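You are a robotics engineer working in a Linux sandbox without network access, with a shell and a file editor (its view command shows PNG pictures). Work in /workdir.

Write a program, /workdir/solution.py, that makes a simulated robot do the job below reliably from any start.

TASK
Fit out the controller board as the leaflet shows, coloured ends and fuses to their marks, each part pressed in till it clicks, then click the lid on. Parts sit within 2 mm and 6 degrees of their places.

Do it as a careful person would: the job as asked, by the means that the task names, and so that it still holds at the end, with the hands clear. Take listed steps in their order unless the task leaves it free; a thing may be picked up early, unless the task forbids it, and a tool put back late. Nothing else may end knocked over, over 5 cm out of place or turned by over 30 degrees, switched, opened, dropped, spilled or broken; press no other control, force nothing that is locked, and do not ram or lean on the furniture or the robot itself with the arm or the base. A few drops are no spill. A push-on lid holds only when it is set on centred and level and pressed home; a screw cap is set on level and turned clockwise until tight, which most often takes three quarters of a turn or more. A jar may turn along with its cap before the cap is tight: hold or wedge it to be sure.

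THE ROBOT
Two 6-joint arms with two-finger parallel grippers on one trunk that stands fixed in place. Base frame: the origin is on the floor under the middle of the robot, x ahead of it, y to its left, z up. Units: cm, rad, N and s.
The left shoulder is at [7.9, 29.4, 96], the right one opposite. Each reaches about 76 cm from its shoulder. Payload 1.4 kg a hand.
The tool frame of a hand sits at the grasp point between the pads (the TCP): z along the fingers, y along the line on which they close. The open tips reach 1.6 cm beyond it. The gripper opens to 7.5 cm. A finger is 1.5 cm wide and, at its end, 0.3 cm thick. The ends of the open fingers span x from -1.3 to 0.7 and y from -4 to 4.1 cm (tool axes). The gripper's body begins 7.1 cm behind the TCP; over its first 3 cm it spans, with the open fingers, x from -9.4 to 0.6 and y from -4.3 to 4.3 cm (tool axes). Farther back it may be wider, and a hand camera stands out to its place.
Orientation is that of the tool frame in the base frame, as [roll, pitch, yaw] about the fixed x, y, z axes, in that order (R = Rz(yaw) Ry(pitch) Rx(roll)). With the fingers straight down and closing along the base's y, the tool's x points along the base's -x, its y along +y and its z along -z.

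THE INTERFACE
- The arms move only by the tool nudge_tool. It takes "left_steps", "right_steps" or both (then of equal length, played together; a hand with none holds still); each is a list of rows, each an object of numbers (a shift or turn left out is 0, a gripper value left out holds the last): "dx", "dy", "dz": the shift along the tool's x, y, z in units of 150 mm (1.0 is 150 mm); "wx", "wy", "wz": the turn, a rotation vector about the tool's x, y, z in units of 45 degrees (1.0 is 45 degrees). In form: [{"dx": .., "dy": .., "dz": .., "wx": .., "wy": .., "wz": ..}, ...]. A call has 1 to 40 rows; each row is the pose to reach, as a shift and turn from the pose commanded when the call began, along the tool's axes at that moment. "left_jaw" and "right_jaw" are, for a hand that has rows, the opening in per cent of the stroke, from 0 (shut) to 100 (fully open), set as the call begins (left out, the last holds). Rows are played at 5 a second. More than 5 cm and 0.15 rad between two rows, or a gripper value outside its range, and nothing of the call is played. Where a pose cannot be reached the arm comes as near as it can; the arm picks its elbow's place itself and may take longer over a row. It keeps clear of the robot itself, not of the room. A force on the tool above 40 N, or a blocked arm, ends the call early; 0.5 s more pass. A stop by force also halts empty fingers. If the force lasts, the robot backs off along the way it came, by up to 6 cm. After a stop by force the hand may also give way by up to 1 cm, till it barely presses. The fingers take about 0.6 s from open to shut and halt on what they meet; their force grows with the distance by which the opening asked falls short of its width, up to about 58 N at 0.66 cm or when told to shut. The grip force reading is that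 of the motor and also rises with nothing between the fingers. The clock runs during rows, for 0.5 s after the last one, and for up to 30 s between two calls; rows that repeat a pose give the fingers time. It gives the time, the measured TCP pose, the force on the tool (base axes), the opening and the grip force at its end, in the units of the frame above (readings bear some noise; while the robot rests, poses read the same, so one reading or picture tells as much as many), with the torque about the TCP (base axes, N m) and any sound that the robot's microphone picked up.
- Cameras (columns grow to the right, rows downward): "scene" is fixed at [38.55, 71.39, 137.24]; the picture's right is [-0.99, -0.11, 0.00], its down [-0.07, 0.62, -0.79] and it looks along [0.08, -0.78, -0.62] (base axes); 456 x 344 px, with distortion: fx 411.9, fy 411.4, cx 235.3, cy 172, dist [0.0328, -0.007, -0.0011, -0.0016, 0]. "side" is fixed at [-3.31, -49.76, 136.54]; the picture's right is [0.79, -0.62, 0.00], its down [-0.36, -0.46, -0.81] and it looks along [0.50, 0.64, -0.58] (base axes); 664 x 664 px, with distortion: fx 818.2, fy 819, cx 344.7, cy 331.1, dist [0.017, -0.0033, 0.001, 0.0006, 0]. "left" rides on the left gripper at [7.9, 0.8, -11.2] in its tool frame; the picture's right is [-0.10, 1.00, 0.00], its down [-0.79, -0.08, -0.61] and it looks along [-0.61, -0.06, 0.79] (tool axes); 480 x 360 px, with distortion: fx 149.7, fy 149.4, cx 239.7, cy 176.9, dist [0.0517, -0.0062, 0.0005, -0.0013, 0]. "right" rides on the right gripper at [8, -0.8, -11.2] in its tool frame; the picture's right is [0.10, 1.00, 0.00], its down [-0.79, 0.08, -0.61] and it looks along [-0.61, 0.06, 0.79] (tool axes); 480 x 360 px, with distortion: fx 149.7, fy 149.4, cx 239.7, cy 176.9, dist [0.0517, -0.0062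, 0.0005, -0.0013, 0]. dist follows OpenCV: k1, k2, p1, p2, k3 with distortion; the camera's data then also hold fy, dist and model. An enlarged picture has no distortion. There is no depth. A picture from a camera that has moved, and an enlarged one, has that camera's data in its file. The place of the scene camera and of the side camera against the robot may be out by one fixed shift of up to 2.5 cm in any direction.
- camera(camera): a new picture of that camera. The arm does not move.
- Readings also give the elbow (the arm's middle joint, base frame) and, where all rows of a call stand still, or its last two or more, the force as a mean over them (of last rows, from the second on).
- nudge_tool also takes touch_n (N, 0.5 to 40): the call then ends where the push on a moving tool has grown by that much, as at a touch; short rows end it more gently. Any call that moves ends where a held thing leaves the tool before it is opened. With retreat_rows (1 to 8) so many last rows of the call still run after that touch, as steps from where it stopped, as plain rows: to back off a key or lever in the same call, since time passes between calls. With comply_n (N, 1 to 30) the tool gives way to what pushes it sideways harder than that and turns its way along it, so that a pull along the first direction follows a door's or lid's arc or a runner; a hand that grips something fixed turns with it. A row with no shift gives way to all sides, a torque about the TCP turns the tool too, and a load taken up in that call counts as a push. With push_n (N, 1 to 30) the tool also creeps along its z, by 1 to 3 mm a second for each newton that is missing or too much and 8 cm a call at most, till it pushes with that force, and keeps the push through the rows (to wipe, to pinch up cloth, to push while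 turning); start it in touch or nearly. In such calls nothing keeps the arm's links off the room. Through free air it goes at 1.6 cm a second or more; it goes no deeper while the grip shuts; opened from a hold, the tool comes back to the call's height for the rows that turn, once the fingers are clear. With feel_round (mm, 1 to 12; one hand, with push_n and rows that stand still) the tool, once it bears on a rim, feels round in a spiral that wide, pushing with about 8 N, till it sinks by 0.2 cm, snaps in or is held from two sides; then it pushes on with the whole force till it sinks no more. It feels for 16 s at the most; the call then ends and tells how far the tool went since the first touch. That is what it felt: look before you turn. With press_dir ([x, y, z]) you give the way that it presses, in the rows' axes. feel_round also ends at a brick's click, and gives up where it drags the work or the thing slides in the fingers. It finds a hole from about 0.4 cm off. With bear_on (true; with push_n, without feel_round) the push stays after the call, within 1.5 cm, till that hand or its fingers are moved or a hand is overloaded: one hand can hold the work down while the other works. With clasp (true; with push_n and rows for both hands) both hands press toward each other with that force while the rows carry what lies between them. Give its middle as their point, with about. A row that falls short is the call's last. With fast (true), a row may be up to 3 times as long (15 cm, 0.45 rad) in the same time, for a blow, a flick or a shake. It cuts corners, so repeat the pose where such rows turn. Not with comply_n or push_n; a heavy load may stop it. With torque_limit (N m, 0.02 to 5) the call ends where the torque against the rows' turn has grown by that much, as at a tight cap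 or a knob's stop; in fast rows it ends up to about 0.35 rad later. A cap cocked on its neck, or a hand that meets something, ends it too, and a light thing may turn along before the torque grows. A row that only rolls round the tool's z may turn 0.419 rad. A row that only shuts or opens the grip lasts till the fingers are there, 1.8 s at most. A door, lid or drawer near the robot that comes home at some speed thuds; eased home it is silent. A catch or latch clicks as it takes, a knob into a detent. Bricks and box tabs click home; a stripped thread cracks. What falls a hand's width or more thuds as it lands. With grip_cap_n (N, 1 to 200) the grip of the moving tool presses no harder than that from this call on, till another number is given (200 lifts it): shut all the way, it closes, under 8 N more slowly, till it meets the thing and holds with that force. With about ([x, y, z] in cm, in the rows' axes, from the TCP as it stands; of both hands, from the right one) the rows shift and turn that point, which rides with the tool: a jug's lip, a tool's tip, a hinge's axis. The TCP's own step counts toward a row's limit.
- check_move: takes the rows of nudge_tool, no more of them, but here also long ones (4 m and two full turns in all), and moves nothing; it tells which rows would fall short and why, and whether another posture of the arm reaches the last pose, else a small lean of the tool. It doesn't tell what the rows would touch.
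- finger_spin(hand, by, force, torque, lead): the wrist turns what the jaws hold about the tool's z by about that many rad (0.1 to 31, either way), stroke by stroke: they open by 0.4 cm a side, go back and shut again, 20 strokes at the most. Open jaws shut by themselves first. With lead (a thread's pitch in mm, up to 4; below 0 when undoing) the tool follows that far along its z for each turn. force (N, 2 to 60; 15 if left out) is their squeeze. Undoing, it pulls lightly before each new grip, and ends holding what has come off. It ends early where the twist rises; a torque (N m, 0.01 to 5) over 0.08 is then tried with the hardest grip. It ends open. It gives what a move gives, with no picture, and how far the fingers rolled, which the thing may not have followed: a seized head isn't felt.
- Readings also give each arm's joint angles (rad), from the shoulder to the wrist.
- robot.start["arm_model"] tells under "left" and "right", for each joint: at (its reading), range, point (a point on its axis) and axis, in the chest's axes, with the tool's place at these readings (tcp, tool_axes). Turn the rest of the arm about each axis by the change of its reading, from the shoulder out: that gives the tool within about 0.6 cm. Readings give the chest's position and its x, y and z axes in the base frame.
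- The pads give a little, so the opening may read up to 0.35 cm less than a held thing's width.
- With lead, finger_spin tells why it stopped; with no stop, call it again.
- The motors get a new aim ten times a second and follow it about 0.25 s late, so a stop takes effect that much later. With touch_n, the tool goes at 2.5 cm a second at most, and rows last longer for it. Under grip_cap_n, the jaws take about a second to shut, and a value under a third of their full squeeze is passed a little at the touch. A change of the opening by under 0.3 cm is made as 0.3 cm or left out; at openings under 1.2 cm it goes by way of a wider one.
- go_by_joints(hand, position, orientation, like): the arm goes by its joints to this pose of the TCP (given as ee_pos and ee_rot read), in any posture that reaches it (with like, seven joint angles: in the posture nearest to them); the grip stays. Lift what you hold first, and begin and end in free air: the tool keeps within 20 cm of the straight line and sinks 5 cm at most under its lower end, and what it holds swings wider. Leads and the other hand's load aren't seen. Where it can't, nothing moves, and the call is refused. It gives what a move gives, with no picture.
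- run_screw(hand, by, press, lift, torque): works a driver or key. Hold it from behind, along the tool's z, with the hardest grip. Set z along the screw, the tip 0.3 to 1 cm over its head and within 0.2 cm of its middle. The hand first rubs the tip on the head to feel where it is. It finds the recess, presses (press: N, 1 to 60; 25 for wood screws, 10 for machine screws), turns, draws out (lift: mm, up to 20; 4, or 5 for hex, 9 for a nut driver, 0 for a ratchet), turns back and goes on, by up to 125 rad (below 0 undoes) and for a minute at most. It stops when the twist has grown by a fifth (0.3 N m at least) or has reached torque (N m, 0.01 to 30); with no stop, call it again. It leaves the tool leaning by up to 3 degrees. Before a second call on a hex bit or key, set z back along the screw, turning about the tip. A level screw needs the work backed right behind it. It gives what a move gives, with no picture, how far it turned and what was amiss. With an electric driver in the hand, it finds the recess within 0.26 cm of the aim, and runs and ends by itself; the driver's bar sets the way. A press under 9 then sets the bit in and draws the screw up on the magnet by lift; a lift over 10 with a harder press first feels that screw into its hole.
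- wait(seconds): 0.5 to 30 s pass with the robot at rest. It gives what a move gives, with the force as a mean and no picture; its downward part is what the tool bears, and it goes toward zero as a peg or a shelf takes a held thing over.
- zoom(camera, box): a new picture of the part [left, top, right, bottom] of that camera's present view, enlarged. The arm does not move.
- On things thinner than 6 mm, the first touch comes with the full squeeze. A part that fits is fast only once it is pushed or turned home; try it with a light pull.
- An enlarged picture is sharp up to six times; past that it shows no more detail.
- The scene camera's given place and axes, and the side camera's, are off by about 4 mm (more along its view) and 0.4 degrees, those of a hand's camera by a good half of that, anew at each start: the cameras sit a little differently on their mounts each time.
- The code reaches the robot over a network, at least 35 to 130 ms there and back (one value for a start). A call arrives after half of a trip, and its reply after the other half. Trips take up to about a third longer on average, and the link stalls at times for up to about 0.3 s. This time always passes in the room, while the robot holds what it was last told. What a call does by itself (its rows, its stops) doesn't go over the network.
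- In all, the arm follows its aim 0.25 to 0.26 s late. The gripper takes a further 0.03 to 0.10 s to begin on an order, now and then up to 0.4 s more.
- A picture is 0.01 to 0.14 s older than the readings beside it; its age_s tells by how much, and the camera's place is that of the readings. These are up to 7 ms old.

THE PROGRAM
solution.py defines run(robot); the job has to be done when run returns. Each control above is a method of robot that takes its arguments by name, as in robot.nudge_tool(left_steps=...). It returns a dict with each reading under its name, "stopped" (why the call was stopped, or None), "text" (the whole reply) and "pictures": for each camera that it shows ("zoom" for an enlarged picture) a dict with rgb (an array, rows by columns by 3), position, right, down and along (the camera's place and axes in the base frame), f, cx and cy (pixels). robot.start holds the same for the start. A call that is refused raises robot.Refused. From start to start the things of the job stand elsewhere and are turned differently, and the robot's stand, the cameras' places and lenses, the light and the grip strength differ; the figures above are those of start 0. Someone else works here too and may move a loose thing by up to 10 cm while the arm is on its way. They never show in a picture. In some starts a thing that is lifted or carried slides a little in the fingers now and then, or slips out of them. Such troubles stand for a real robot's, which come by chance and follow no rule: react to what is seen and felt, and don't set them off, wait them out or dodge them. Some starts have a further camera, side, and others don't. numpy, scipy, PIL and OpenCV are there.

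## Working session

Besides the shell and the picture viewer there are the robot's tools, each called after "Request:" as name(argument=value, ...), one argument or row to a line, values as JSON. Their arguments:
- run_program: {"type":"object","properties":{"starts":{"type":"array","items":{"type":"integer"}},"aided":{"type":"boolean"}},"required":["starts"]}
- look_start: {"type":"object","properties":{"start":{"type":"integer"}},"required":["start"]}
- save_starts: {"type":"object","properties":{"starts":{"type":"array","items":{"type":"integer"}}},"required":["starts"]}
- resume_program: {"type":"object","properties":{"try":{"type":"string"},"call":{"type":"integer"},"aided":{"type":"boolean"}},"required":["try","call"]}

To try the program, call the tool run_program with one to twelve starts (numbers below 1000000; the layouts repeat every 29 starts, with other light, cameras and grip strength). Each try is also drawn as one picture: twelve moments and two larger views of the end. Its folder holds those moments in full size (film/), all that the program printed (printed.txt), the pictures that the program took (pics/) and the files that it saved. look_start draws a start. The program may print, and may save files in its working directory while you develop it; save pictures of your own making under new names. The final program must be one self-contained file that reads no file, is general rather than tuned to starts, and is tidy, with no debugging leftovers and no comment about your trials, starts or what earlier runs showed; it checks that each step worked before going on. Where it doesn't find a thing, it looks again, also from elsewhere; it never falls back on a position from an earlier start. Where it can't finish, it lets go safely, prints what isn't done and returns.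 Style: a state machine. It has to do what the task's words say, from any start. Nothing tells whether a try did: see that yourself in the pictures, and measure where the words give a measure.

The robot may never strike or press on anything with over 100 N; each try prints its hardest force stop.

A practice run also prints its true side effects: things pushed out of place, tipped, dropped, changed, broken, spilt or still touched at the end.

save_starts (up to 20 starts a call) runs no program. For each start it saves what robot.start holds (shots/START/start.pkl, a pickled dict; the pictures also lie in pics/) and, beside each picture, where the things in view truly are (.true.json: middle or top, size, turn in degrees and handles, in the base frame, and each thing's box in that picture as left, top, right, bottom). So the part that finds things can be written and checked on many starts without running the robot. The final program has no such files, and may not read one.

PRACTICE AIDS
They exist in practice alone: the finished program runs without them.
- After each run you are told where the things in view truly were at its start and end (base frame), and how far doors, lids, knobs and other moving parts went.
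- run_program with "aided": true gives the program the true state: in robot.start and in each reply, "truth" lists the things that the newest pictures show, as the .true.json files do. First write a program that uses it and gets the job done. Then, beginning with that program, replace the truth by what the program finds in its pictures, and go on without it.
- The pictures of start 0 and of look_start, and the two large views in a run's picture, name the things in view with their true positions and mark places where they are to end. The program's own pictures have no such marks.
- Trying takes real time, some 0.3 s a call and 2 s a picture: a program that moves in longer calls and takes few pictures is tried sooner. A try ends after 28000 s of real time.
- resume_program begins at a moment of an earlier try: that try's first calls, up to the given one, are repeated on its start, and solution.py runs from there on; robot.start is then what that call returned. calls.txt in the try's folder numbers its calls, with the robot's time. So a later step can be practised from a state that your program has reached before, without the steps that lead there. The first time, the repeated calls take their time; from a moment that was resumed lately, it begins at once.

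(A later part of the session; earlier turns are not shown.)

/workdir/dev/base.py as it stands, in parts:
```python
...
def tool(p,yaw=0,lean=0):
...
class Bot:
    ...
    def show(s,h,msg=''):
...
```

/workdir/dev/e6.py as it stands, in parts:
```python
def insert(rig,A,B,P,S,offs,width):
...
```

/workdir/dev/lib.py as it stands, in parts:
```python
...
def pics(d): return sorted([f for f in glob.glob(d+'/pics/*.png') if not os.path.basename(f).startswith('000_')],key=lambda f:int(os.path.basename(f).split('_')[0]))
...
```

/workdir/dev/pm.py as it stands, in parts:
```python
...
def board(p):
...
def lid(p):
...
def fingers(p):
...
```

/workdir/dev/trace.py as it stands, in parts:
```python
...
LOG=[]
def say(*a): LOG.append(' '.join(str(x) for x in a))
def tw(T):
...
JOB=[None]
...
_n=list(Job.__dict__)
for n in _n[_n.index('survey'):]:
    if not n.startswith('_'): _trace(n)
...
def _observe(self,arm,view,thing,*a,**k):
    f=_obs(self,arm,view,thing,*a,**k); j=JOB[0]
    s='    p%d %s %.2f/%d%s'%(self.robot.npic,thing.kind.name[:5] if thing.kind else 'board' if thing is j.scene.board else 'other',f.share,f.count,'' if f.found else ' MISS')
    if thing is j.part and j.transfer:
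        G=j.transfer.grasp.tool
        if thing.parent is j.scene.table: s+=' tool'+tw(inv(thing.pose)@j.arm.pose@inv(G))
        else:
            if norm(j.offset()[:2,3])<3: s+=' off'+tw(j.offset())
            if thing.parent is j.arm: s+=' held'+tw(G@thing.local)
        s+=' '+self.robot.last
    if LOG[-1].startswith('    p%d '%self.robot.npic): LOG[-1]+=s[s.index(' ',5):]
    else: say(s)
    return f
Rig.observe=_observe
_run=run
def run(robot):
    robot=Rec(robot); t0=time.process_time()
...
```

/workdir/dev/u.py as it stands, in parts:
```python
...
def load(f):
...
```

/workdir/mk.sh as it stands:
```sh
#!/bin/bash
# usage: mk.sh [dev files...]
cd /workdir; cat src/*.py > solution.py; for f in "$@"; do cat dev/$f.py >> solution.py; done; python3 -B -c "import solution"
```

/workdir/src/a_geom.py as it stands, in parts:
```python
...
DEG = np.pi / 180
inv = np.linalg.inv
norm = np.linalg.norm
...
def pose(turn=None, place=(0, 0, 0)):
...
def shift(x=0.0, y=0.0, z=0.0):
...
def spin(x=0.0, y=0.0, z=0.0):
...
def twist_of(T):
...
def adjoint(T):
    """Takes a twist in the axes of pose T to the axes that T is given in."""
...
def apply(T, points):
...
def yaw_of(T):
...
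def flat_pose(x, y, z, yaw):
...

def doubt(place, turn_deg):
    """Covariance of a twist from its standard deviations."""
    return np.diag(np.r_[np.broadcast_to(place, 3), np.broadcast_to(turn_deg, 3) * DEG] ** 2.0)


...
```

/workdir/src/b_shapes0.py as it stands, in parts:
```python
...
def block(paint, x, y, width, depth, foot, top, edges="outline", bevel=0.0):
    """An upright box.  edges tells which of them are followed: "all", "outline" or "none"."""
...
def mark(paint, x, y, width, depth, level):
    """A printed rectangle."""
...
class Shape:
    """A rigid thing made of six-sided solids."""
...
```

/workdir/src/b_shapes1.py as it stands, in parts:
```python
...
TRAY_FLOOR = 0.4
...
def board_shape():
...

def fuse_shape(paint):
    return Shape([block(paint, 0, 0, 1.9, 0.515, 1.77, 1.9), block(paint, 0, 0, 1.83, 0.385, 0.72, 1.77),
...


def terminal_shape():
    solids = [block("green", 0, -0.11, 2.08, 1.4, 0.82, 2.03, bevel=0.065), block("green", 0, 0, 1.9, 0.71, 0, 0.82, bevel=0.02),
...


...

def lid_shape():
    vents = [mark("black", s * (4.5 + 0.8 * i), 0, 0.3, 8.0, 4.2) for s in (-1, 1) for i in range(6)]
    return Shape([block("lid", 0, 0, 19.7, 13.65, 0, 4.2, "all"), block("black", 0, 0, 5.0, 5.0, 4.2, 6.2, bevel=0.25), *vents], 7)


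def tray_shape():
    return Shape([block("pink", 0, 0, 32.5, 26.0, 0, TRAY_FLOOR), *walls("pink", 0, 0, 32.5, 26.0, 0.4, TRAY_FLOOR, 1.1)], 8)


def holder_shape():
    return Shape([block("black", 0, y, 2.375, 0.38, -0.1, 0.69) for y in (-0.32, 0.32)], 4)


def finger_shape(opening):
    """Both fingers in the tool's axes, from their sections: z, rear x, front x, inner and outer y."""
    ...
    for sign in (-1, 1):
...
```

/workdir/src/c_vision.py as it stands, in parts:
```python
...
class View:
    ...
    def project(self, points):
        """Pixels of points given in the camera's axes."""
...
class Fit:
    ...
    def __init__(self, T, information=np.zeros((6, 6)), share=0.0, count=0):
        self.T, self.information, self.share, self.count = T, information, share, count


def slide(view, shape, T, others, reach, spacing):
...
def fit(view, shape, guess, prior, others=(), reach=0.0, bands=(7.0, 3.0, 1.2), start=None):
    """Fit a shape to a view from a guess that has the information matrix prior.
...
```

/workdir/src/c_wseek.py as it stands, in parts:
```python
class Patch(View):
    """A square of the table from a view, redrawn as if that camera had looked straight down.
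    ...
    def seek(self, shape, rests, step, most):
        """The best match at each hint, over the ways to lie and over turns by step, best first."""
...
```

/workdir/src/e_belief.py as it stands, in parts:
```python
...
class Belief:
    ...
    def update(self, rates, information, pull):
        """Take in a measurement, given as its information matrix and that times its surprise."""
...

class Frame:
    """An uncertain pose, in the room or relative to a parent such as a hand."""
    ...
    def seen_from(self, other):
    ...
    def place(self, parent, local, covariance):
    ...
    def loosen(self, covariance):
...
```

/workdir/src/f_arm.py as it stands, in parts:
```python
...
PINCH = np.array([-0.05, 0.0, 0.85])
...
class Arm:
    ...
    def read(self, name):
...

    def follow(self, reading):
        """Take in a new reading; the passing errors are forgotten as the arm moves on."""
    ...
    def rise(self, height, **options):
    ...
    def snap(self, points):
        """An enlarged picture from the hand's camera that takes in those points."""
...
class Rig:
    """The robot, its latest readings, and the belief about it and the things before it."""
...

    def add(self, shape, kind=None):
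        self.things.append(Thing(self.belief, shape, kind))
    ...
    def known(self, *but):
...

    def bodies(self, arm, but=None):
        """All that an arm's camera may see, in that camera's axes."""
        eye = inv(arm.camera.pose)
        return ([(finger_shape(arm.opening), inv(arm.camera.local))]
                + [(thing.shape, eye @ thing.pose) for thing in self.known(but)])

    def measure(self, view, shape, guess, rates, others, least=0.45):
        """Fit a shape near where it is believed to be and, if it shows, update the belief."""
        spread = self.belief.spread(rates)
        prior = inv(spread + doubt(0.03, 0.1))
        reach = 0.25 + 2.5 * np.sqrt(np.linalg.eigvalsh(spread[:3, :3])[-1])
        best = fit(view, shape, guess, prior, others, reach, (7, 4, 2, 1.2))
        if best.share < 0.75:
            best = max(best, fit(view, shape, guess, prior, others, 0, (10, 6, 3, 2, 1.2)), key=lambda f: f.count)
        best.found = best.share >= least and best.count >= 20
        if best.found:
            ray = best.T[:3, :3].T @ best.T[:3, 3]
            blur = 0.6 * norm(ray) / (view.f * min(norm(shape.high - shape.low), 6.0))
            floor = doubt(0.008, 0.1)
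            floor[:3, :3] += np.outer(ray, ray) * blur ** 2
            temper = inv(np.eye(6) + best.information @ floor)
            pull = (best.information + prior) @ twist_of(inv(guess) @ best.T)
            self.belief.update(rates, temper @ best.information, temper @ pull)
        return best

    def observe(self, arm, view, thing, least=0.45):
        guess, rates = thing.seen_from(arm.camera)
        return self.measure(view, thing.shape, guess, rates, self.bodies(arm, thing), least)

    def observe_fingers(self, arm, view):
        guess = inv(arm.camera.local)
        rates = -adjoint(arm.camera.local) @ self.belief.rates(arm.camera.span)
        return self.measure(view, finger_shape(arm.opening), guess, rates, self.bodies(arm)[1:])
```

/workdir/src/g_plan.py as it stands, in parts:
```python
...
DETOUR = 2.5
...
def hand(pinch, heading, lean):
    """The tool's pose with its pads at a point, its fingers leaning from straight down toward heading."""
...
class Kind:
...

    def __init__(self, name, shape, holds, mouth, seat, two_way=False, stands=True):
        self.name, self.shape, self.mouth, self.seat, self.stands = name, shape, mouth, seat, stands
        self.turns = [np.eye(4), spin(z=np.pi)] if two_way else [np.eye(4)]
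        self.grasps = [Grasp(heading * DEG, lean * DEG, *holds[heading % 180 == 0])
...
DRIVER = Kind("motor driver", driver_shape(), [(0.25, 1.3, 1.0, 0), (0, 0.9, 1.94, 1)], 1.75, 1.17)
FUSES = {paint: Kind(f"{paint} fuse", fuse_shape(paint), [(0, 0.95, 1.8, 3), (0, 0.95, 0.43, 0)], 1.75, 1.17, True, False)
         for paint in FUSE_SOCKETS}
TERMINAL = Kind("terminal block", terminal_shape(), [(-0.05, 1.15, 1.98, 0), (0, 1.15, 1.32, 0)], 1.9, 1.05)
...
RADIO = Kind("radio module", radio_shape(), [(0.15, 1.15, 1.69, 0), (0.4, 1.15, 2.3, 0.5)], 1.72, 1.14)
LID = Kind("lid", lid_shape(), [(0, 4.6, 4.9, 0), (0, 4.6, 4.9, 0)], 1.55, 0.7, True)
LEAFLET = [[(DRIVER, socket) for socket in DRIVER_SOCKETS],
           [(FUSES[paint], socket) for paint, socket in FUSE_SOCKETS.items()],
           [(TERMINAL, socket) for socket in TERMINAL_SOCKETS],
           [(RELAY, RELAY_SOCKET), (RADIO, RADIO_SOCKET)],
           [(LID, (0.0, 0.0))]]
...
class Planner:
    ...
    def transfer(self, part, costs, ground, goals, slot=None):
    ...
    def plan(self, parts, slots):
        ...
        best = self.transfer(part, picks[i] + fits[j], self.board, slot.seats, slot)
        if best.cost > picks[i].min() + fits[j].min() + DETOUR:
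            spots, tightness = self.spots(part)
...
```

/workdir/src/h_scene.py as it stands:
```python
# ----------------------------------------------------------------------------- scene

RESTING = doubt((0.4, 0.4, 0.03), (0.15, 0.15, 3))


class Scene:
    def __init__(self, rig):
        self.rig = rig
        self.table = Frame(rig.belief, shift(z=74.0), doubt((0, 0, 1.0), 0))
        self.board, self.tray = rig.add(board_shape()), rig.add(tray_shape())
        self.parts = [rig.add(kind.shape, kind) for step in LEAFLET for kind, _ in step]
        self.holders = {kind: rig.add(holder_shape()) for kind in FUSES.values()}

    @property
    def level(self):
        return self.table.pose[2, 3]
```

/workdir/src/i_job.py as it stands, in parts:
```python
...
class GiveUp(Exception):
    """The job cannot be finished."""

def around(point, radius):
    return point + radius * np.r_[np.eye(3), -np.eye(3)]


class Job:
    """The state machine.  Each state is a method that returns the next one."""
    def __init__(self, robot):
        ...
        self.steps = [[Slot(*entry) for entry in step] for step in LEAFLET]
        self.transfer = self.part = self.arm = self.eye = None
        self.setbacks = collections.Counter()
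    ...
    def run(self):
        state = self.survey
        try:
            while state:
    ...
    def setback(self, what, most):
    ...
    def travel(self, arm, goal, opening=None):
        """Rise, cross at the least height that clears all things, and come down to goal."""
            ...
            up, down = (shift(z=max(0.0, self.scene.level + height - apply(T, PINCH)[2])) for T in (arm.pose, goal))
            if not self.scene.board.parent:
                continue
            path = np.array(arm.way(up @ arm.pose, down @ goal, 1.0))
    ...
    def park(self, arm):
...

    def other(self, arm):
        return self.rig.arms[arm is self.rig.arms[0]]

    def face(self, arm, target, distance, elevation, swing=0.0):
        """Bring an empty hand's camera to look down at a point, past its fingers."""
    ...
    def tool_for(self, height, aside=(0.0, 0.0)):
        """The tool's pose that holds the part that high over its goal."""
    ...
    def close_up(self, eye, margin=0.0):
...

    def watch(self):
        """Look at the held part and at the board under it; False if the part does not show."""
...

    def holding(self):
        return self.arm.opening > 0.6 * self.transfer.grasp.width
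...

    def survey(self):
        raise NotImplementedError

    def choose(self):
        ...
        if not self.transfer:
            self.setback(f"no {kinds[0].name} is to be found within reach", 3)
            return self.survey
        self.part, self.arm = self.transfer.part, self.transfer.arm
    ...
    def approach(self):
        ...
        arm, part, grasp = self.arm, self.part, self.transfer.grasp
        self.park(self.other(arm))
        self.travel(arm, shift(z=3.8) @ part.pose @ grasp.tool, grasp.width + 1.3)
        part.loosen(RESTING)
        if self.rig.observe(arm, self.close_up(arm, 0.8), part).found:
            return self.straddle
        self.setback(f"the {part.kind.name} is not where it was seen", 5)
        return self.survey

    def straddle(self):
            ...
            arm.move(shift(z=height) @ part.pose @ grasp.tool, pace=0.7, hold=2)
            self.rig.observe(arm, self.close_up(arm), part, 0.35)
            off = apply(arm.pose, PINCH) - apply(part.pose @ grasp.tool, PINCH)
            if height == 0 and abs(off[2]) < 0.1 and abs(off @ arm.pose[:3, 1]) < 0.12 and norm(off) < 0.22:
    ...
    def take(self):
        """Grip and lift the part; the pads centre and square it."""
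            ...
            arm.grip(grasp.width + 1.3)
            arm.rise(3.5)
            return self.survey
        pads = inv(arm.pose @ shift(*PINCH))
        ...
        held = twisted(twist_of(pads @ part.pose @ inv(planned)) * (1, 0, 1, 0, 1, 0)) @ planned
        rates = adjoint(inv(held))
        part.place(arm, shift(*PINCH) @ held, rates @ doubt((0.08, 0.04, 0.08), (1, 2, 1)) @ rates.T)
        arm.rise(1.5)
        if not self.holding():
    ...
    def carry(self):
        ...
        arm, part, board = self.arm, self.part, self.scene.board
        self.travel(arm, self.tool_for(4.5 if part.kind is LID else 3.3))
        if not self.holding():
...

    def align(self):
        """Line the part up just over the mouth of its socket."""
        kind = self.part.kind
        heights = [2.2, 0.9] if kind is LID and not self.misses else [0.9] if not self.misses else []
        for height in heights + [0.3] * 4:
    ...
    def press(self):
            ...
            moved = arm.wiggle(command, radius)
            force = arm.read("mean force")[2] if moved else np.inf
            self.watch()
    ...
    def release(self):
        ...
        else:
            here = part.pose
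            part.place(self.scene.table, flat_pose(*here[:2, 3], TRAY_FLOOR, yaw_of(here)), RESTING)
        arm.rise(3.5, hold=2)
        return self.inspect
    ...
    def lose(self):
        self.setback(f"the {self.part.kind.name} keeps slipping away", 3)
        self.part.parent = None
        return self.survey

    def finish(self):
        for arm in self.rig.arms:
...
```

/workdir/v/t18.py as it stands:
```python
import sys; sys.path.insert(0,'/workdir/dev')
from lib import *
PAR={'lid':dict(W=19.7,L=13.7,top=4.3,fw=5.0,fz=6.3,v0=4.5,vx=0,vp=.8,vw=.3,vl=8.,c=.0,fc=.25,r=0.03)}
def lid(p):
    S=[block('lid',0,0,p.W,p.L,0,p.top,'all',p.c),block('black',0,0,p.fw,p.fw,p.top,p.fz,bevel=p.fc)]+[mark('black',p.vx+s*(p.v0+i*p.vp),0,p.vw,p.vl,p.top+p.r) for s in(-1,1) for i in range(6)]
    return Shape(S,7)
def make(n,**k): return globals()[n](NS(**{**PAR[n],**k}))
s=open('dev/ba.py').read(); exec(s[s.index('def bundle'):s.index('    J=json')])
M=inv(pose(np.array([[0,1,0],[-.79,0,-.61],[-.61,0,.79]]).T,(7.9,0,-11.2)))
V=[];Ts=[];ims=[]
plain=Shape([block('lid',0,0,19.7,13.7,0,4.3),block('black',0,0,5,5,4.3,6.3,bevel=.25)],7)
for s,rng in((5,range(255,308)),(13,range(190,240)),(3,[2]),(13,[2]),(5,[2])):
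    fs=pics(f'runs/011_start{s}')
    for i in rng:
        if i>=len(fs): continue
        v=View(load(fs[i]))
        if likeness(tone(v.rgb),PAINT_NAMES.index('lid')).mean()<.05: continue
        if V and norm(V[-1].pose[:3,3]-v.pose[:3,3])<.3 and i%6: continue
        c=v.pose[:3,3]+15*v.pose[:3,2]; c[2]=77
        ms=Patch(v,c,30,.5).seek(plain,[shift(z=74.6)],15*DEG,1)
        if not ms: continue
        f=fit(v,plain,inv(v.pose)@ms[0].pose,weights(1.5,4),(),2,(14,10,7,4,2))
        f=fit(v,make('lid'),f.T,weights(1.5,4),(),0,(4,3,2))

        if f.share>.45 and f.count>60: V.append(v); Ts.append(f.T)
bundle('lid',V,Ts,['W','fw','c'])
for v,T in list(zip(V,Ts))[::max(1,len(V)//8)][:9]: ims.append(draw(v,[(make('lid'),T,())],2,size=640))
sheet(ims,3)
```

View /workdir/v/a.png

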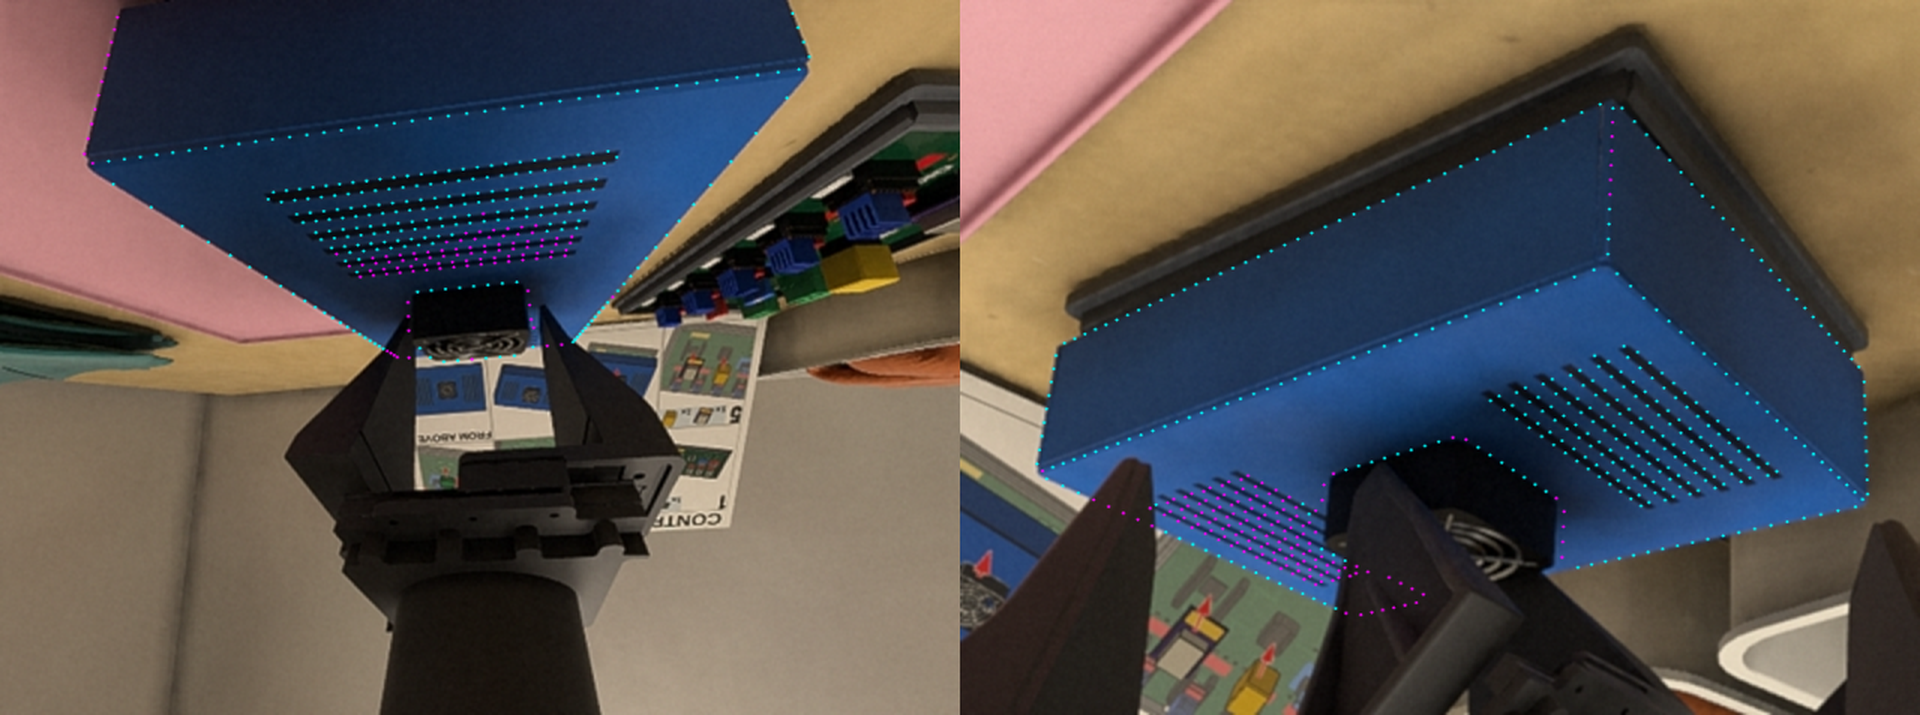

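```bash
cd /workdir && python3 - <<'EOF'
p='src/b_shapes1.py'; s=open(p).read()
a=s.index('def lid_shape'); b=s.index('def tray_shape')
s=s[:a]+'''def lid_shape():
    vents = [mark("black", s * (4.5 + 0.8 * i), 0, 0.266, 8.02, 4.34) for s in (-1, 1) for i in range(6)]
    return Shape([block("lid", 0, 0, 19.74, 13.78, 0, 4.25, "all", 0.03),
                  block("black", 0, 0, 5.0, 5.0, 4.25, 6.33, bevel=0.15), *vents], 7)


'''+s[b:]
a=s.index('def fuse_shape'); b=s.index('def terminal_shape')
s=s[:a]+'''def fuse_solids(paint):
    return [block(paint, 0, 0, 1.9, 0.515, 1.77, 1.9), block(paint, 0, 0, 1.83, 0.385, 0.72, 1.77),
            *(block("metal", x, 0, 0.52, 0.08, 0, 0.72, "none") for x in (-0.47, 0.47))]


def holder_solids():
    return [block("black", 0, y, 2.375, 0.38, -0.06, 0.69) for y in (-0.32, 0.32)]


'''+s[b:]
a=s.index('def holder_shape'); b=s.index('def finger_shape'); s=s[:a]+s[b:]
open(p,'w').write(s)

p='src/c_vision.py'; s=open(p).read()
s=s.replace('''        self.T, self.information, self.share, self.count = T, information, share, count
''','''        self.T, self.information, self.share, self.count = T, information, share, count
        self.pull, self.found = np.zeros(6), False
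''')
open(p,'w').write(s)

p='src/e_belief.py'; s=open(p).read()
s=s.replace('''class Frame:''','''def evidence(spread, information, pull):
    """The log likelihood of a measurement, up to a constant, of a pose that has that spread."""
    blend = np.eye(len(pull)) + information @ spread
    return 0.5 * (pull @ spread @ np.linalg.solve(blend, pull) - np.linalg.slogdet(blend)[1])


class Frame:''')
open(p,'w').write(s)

p='src/f_arm.py'; s=open(p).read()
s=s.replace('''    def follow(self''','''    @property
    def push(self):
        """The upward force on the tool."""
        return self.rig.readings.get(f"{self.side}_mean force", self.read("wrist_force"))[2]

    def follow(self''')
s=s[:s.index('    def bodies')]+'''    def bodies(self, arm, but=None):
        """All that an arm's camera may see, its own hand first, in that camera's axes."""
        eye = inv(arm.camera.pose)
        return ([(finger_shape(one.opening), eye @ one.pose) for one in (arm, self.other(arm))]
                + [(thing.shape, eye @ thing.pose) for thing in self.known(but)])

    def observe(self, arm, view, thing, least=0.45, jump=None, only_jump=False):
        """Fit a thing near where it is believed to be and, if it shows, update the belief.

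        jump is the covariance of a move that it may have made; it counts if the picture speaks for it.
        """
        guess, rates = thing.seen_from(arm.camera)
        spread = self.belief.spread(rates)
        wide = spread if jump is None else spread + jump
        seen = measure(view, thing.shape, guess, wide, self.bodies(arm, thing), least)
        if seen.found:
            if evidence(wide, seen.information, seen.pull) > evidence(spread, seen.information, seen.pull) + 3:
                thing.loosen(jump)
            elif only_jump:
                return seen
            self.belief.update(rates, seen.information, seen.pull)
        return seen

    def observe_fingers(self, arm):
        """Learn from a picture of the fingers how the camera sits on the hand."""
        view = arm.snap(around(arm.pose[:3, 3], 5.5))
        rates = -adjoint(arm.camera.local) @ self.belief.rates(arm.camera.span)
        seen = measure(view, *self.bodies(arm)[0], self.belief.spread(rates), (), 0.55)
        if seen.found:
            self.belief.update(rates, seen.information, seen.pull)
        return seen


'''
s=s.replace('''    def add(self, shape''','''    def other(self, arm):
        return self.arms[arm is self.arms[0]]

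    def add(self, shape''')
open(p,'w').write(s)
open('src/c_vision.py','a').write('''def measure(view, shape, guess, spread, others, least):
    """Fit a shape from a guess with that spread.  It is found if the least share of its edges shows;
    its information then allows for the errors of the shape, which tell most along the line of sight."""
    prior = inv(spread + doubt(0.03, 0.1))
    reach = 0.25 + 2.5 * np.sqrt(np.linalg.eigvalsh(spread[:3, :3])[-1])
    best = fit(view, shape, guess, prior, others, reach, (7, 4, 2, 1.2))
    if best.share < 0.75:
        rivals = [fit(view, shape, guess, prior, others, 0, bands) for bands in ((10, 6, 3, 2, 1.2), (3, 2, 1.2))]
        best = max(best, *rivals, key=lambda f: f.count * f.share)
    best.found = best.share >= least and best.count >= 14
    ray = best.T[:3, :3].T @ best.T[:3, 3]
    blur = 0.6 * norm(ray) / (view.f * min(2 * np.sqrt(np.prod((shape.high - shape.low)[:2])), 6.0))
    floor = doubt(0.008, 0.1)
    floor[:3, :3] += np.outer(ray, ray) * blur ** 2
    temper = inv(np.eye(6) + best.information @ floor)
    best.pull = temper @ (best.information + prior) @ twist_of(inv(guess) @ best.T)
    best.information = temper @ best.information
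    return best


''')
p='src/a_geom.py'; s=open(p).read()
s=s.replace('''def doubt(''','''def around(point, radius):
    return point + radius * np.r_[np.eye(3), -np.eye(3)]


def doubt(''');open(p,'w').write(s)

p='src/g_plan.py'; s=open(p).read()
s=s.replace('''two_way=False, stands=True):
        self.name, self.shape, self.mouth, self.seat, self.stands = name, shape, mouth, seat, stands
''','''two_way=False, upright=None):
        self.name, self.shape, self.mouth, self.seat = name, shape, mouth, seat
        self.upright = upright or shape
''')
s=s.replace('''fuse_shape(paint), [(0, 0.95, 1.8, 3), (0, 0.95, 0.43, 0)], 1.75, 1.17, True, False)
         for paint''','''Shape(fuse_solids(paint), 3), [(0, 0.95, 1.8, 3), (0, 0.95, 0.43, 0)], 1.75, 1.17,
                     True, Shape(fuse_solids(paint) + holder_solids(), 4)) for paint''')
s=s.replace("if best.cost > picks[i].min() + fits[j].min() + DETOUR:","if part.kind not in FUSES.values() and best.cost > picks[i].min() + fits[j].min() + DETOUR:")
s=s.replace("(0, 4.6, 4.9, 0), (0, 4.6, 4.9, 0)], 1.55, 0.7","(0, 4.65, 4.9, 0), (0, 4.65, 4.9, 0)], 1.55, 0.8")
open(p,'w').write(s)

open('src/h_scene.py','w').write('''# ----------------------------------------------------------------------------- scene

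TABLE_BELOW_CHEST = 22.0
RESTING = doubt((0.4, 0.4, 0.02), (0.15, 0.15, 3))
VAGUE = doubt((1.5, 1.5, 0.02), (0.1, 0.1, 6))


class Scene:
    """The things of the job, and how they are found in pictures."""

    def __init__(self, rig):
        self.rig = rig
        level = rig.robot.start["chest position"][2] - TABLE_BELOW_CHEST
        self.table = Frame(rig.belief, shift(z=level), doubt((0, 0, 1.5), 0))
        self.board, self.tray = rig.add(board_shape()), rig.add(tray_shape())
        self.parts = [rig.add(kind.shape, kind) for step in LEAFLET for kind, _ in step]
        self.lid = self.parts[-1]
        self.holders = {kind: rig.add(Shape(holder_solids())) for kind in FUSES.values()}

    @property
    def level(self):
        return self.table.pose[2, 3]

    def floor(self, point):
        """The height over the table of what a part would rest on there."""
        inside = (abs(apply(inv(self.tray.pose), point)[:2]) < self.tray.shape.high[:2]).all()
        return TRAY_FLOOR if inside or not self.tray.parent else 0.0

    def missing(self):
        return [part for part in self.parts[:-1] if not part.parent]

    def rest(self, thing, T, covariance):
        """Believe that a thing stands upright about there."""
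        height = self.floor(T[:3, 3]) - thing.shape.low[2] if thing.kind else 0.0
        thing.place(self.table, flat_pose(*T[:2, 3], height, yaw_of(T)), covariance)

    def seek_large(self, arm, view, thing, middle, half):
        """Where within the arms' reach a view may show the board, the tray or the lid."""
        patch = Patch(view, (*middle[:2], self.level + 1), half, half / 90, self.rig.bodies(arm)[:2])
        matches = patch.seek(thing.shape, [shift(z=self.level)], 15 * DEG, 4)
        return [match for match in matches if match.share > 0.2
                and min(norm(match.pose[:2, 3] - one.chain.base[:2]) for one in self.rig.arms) < 66]

    def confirm_large(self, arm, thing):
        """Find a thing anew in an enlarged picture around where it is thought to be."""
        view = arm.snap(thing.corners(4.0))
        for match in self.seek_large(arm, view, thing, thing.middle, 30)[:1]:
            self.rest(thing, match.pose, VAGUE)
            if self.rig.observe(arm, view, thing, 0.55).found:
                return self.rig.observe(arm, arm.snap(thing.corners(1.0)), thing, 0.55).found
        return False

    def spot_parts(self, arm, middle):
        """Look for the missing parts in an enlarged picture around a point."""
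        middle = np.array([*middle[:2], self.level + 1.7])
        view = arm.snap(middle + 11.5 * np.array([(np.cos(a), np.sin(a), 0) for a in np.arange(8) * np.pi / 4]))
        patch = Patch(view, middle, 12.0, 0.11, self.rig.bodies(arm))
        kinds = dict.fromkeys(part.kind for part in self.parts[:-1] if part.parent is not self.board)
        matches = [(match, kind) for kind in kinds
                   for match in patch.seek(kind.upright, [shift(z=self.level + TRAY_FLOOR)], 30 * DEG, 7)]
        taken = [part.middle for part in self.parts[:-1] if part.parent]
        for match, kind in sorted(matches, key=lambda pair: -pair[0].area * pair[0].share):
            corners = apply(match.pose, kind.upright.corners).reshape(-1, 3)
            spot = (corners.min(0) + corners.max(0)) / 2
            if match.share < 0.35 or any(norm(spot - other) < 1.8 for other in taken):
                continue
            taken.append(spot)
            part = next((part for part in self.missing() if part.kind is kind), None)
            if part and view.inside(view.project(apply(inv(view.pose), corners)), 12).all() and abs(spot - middle).max() < 10:
                part.shape = kind.upright
                self.rest(part, match.pose, RESTING)
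                if not self.rig.observe(arm, view, part, 0.4).found:
                    part.parent = None

    def confirm_part(self, arm, view, part):
        """Measure a part in a close view, and make sure of which way round it is."""
        part.loosen(RESTING)
        if len(part.kind.turns) == 1:
            guess, rates = part.seen_from(arm.camera)
            middle = (part.shape.low + part.shape.high) / 2
            flip = shift(*middle) @ spin(z=np.pi) @ shift(*-middle)
            counts = [measure(view, part.shape, T, self.rig.belief.spread(rates), self.rig.bodies(arm, part), 0).count
                      for T in (guess, guess @ flip)]
            if counts[1] > counts[0]:
                part.place(self.table, part.local @ flip, RESTING)
        return self.rig.observe(arm, view, part).found


''')

p='src/i_job.py'; s=open(p).read()
s=s.replace('''def around(point, radius):
    return point + radius * np.r_[np.eye(3), -np.eye(3)]


''','')
s=s.replace('''    def other(self, arm):
        return self.rig.arms[arm is self.rig.arms[0]]
''','''    def nearest_first(self, point):
        return sorted(self.rig.arms, key=lambda arm: norm(point - arm.chain.base))
''').replace("self.other(","self.rig.other(")
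s=s.replace("state = self.survey\n","state = self.calibrate\n")
a=s.index('    def watch('); b=s.index('    def holding')
s=s[:a]+'''    def slip_doubt(self, slide, turn_deg):
        """The covariance of the held part's sliding and turning between the pads."""
        rates = adjoint(inv(self.part.local) @ shift(*PINCH))
        return rates @ doubt((slide, 0.04, slide), (1, turn_deg, 1)) @ rates.T

    def watch(self):
        """Look at the held part and at the board under it; False if the part does not show."""
        view = self.close_up(self.eye)
        if self.transfer.slot:
            self.scene.board.loosen(doubt((0.015, 0.015, 0), (0, 0, 0.05)))
            self.rig.observe(self.eye, view, self.scene.board, 0.35, doubt((0.25, 0.25, 0), (0, 0, 1.5)))
        if self.eye is not self.arm:
            self.part.loosen(doubt(0.05, 0.3))
        return self.rig.observe(self.eye, view, self.part, 0.35, self.slip_doubt(0.15, 4), self.eye is self.arm).found

    def overlook(self, arm, point, swing=0.0):
        self.park(self.rig.other(arm))
        self.face(arm, np.array([*point[:2], self.scene.level]), 37, 57 * DEG, swing)

    def locate(self, thing):
        """Find the board, the tray or the lid: roughly in a wide view, then from over it."""
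        for swing, arm in itertools.product((0.0, 0.5, -0.5), (self.eye, self.rig.other(self.eye))):
            ahead = arm.chain.base * (1, 0.4, 1) + (40, 0, 0)
            thing.parent = None
            self.overlook(arm, ahead, swing)
            view = arm.snap(around(arm.pose[:3, 3], 30))
            for match in self.scene.seek_large(arm, view, thing, ahead * (1, 0, 1), 45)[:2]:
                self.eye = self.nearest_first(match.pose[:3, 3])[0]
                self.overlook(self.eye, match.pose[:3, 3], swing)
                self.scene.rest(thing, match.pose, VAGUE)
                if self.scene.confirm_large(self.eye, thing):
                    return
                thing.parent = None
        raise GiveUp("the board, the tray or the lid is not to be seen")

'''+s[b:]
s=s.replace('''    def survey(self):
        raise NotImplementedError
''','''    def calibrate(self):
        """Let each hand's camera see its own open fingers."""
        for self.eye in self.rig.arms[::-1]:
            for swing in (0.0, 0.5, -0.5):
                self.overlook(self.eye, self.eye.chain.base * (1, 0.4, 1) + (40, 0, 0), swing)
                if self.rig.observe_fingers(self.eye).found:
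                    break
            else:
                raise GiveUp(f"the {self.eye.side} camera does not show its fingers")
        return self.survey

    def survey(self):
        """Find the large things, and let both hands see them so that they agree on where they are."""
        scene = self.scene
        for thing in (scene.board, scene.lid, scene.tray):
            if not thing.parent:
                self.locate(thing)
        self.hint = (2 * scene.tray.middle + scene.board.middle) / 3
        for self.eye in (self.eye, self.rig.other(self.eye)):
            self.overlook(self.eye, self.hint)
            for thing in (scene.tray, scene.board):
                self.rig.observe(self.eye, self.eye.snap(thing.corners(3.0)), thing, 0.5)
        return self.search

    def search(self):
        """Look for the missing parts around the hint, from one place after another."""
        steps = sorted(itertools.product((0, -13, 13), (0, 13, -13), (0,)), key=lambda step: abs(step[0]) + 1.1 * abs(step[1]))
        for swing, arm in itertools.product((0.0, 0.6, -0.6), (self.eye, self.rig.other(self.eye))):
            if self.scene.missing():
                self.overlook(arm, self.hint, swing)
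            for step in steps:
                if self.scene.missing():
                    self.scene.spot_parts(arm, self.hint + step)
        return self.choose
''')
s=s.replace("self.transfer = self.part = self.arm = self.eye = None","self.transfer = self.part = self.arm = self.eye = self.hint = None")
s=s.replace("            if not self.scene.board.parent:\n","            if not (self.scene.board.parent and self.scene.tray.parent):\n")
s=s.replace('''within reach", 3)
            return self.survey''','''within reach", 1)
            return self.survey''')
s=s.replace('''        part.loosen(RESTING)
        if self.rig.observe(arm, self.close_up(arm, 0.8), part).found:
            return self.straddle
        self.setback(f"the {part.kind.name} is not where it was seen", 5)
        return self.survey
''','''        if self.scene.confirm_part(arm, self.close_up(arm, 0.8), part):
            off = twist_of(inv(arm.pose) @ shift(z=3.8) @ part.pose @ grasp.tool)
            if norm(off[:3]) < 2.5 and norm(off[3:]) < 15 * DEG:
                return self.straddle
            self.setback(f"the hand does not get over the {part.kind.name}", 3)
            return self.choose
        self.setback(f"the {part.kind.name} is not where it was seen", 5)
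        return self.forget

    def forget(self):
        self.hint, self.part.parent = self.part.middle, None
        return self.survey if self.part.kind is LID else self.search
''')
s=s.replace('''            arm.rise(3.5)
            return self.survey''','''            arm.rise(3.5)
            return self.forget''')
s=s.replace('''        rates = adjoint(inv(held))
        part.place(arm, shift(*PINCH) @ held, rates @ doubt((0.08, 0.04, 0.08), (1, 2, 1)) @ rates.T)
''','''        if part.shape is not part.kind.shape:
            self.scene.holders[part.kind].place(self.scene.table, part.local, RESTING)
            part.shape = part.kind.shape
        part.place(arm, shift(*PINCH) @ held, doubt(0, 0))
        part.loosen(self.slip_doubt(0.06, 1.5))
''')
s=s.replace('''        self.rig.observe(arm, self.close_up(arm), part, 0.35)
        return self.carry''','''        self.rig.observe(arm, self.close_up(arm), part, 0.35, self.slip_doubt(0.2, 5))
        return self.carry''')
a=s.index('        self.travel(arm, self.tool_for(4.5'); b=s.index('    def align')
s=s[:a]+'''        if part.kind is LID and self.transfer.slot:
            self.travel(arm, self.tool_for(8.0))
            self.eye = self.rig.other(arm)
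            self.face(self.eye, board.middle, 42, 33 * DEG)
        else:
            self.travel(arm, self.tool_for(3.3))
        if not self.holding():
            return self.lose
        if not self.transfer.slot:
            return self.set_down
        board.loosen(doubt((0.3, 0.3, 0), (0, 0, 1)))
        points = board.corners(1.0) if part.kind is LID else around(apply(board.pose, self.transfer.goal[:3, 3] / 2), 9)
        self.rig.observe(self.eye, self.eye.snap(points), board)
        return self.align

'''+s[b:]
s=s.replace("heights = [2.2, 0.9] if","heights = [3.5, 1.2] if")
s=s.replace('arm.read("mean force")[2]','arm.push')
s=s.replace('''        self.part.parent = None
        return self.survey

    def finish''','''        return self.forget

    def finish''')
s=s.replace('''            here = part.pose
            part.place(self.scene.table, flat_pose(*here[:2, 3], TRAY_FLOOR, yaw_of(here)), RESTING)
''','''            self.scene.rest(part, part.pose, RESTING)
''')
open(p,'w').write(s)

p='dev/trace.py'; s=open(p).read()
s=s.replace("_n.index('survey')","_n.index('calibrate')")
s=s.replace("_run=run\n","""_of=Rig.observe_fingers
def _ofn(self,arm):
    f=_of(self,arm); say('    p%d fingers %.2f/%d'%(self.robot.npic,f.share,f.count),tw(inv(arm.given_mount)@arm.camera.local)); return f
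Rig.observe_fingers=_ofn
_run=run
""")
s=s.replace("    if LOG[-1].startswith","    elif thing is not j.scene.board or not j.transfer: s+=' at(%.1f %.1f %.2f %.0f)'%(*thing.pose[:3,3],yaw_of(thing.pose)/DEG)\n    if LOG[-1].startswith")
open(p,'w').write(s)
open('dev/stop.py','w').write('''_ch=Job.choose
def choose(self):
    _ch(self); return None
Job.choose=choose
''')
open('dev/replay.py','w').write('''import sys; sys.path.insert(0,'/workdir/dev')
from lib import *
import lib
exec(open('/workdir/dev/trace.py').read(),lib.__dict__)
class End(Exception): pass
class Replay:
    """feeds recorded replies back; skips ahead to the next call of the asked sort"""
    Refused=RuntimeError
    def __init__(s,d,upto=10**9):
        s.start,s.calls=pickle.load(open(d+'/rec.pkl','rb')); s.fs=pics(d); s.i=0; s.n=0; s.upto=upto; s.lastr=s.start
        for p in s.start['pictures'].values(): p['rgb']=np.zeros((360,480,3),np.uint8)
    def zoom(s,**k):
        while s.i<len(s.calls) and s.calls[s.i][0]!='zoom': s.lastr=s.calls[s.i][2]; lib.JOB[0].rig.take(s.lastr); s.i+=1
        if s.i>=len(s.calls) or s.n>=s.upto: raise End
        n,kk,r=s.calls[s.i]; s.i+=1
        if kk['camera']!=k['camera']: print('diverged at picture',s.n+1); raise End
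        r['pictures']['zoom']['rgb']=load(s.fs[s.n])['rgb']; s.n+=1; return r
    def nudge_tool(s,**k):
        if s.i>=len(s.calls): raise End
        if s.calls[s.i][0]=='nudge_tool': s.lastr=s.calls[s.i][2]; s.i+=1
        return s.lastr
def replay(d,upto=10**9):
    lib.LOG.clear()
    try: lib.run(Replay(d,upto))
    except End: lib.LOG.pop(-2)
    return lib.JOB[0]
if __name__=='__main__':
    replay(sys.argv[1],int(sys.argv[2]) if len(sys.argv)>2 else 10**9); print('\\n'.join(lib.LOG))
''')
EOF
./mk.sh trace stop
```

```text
(no output)
```

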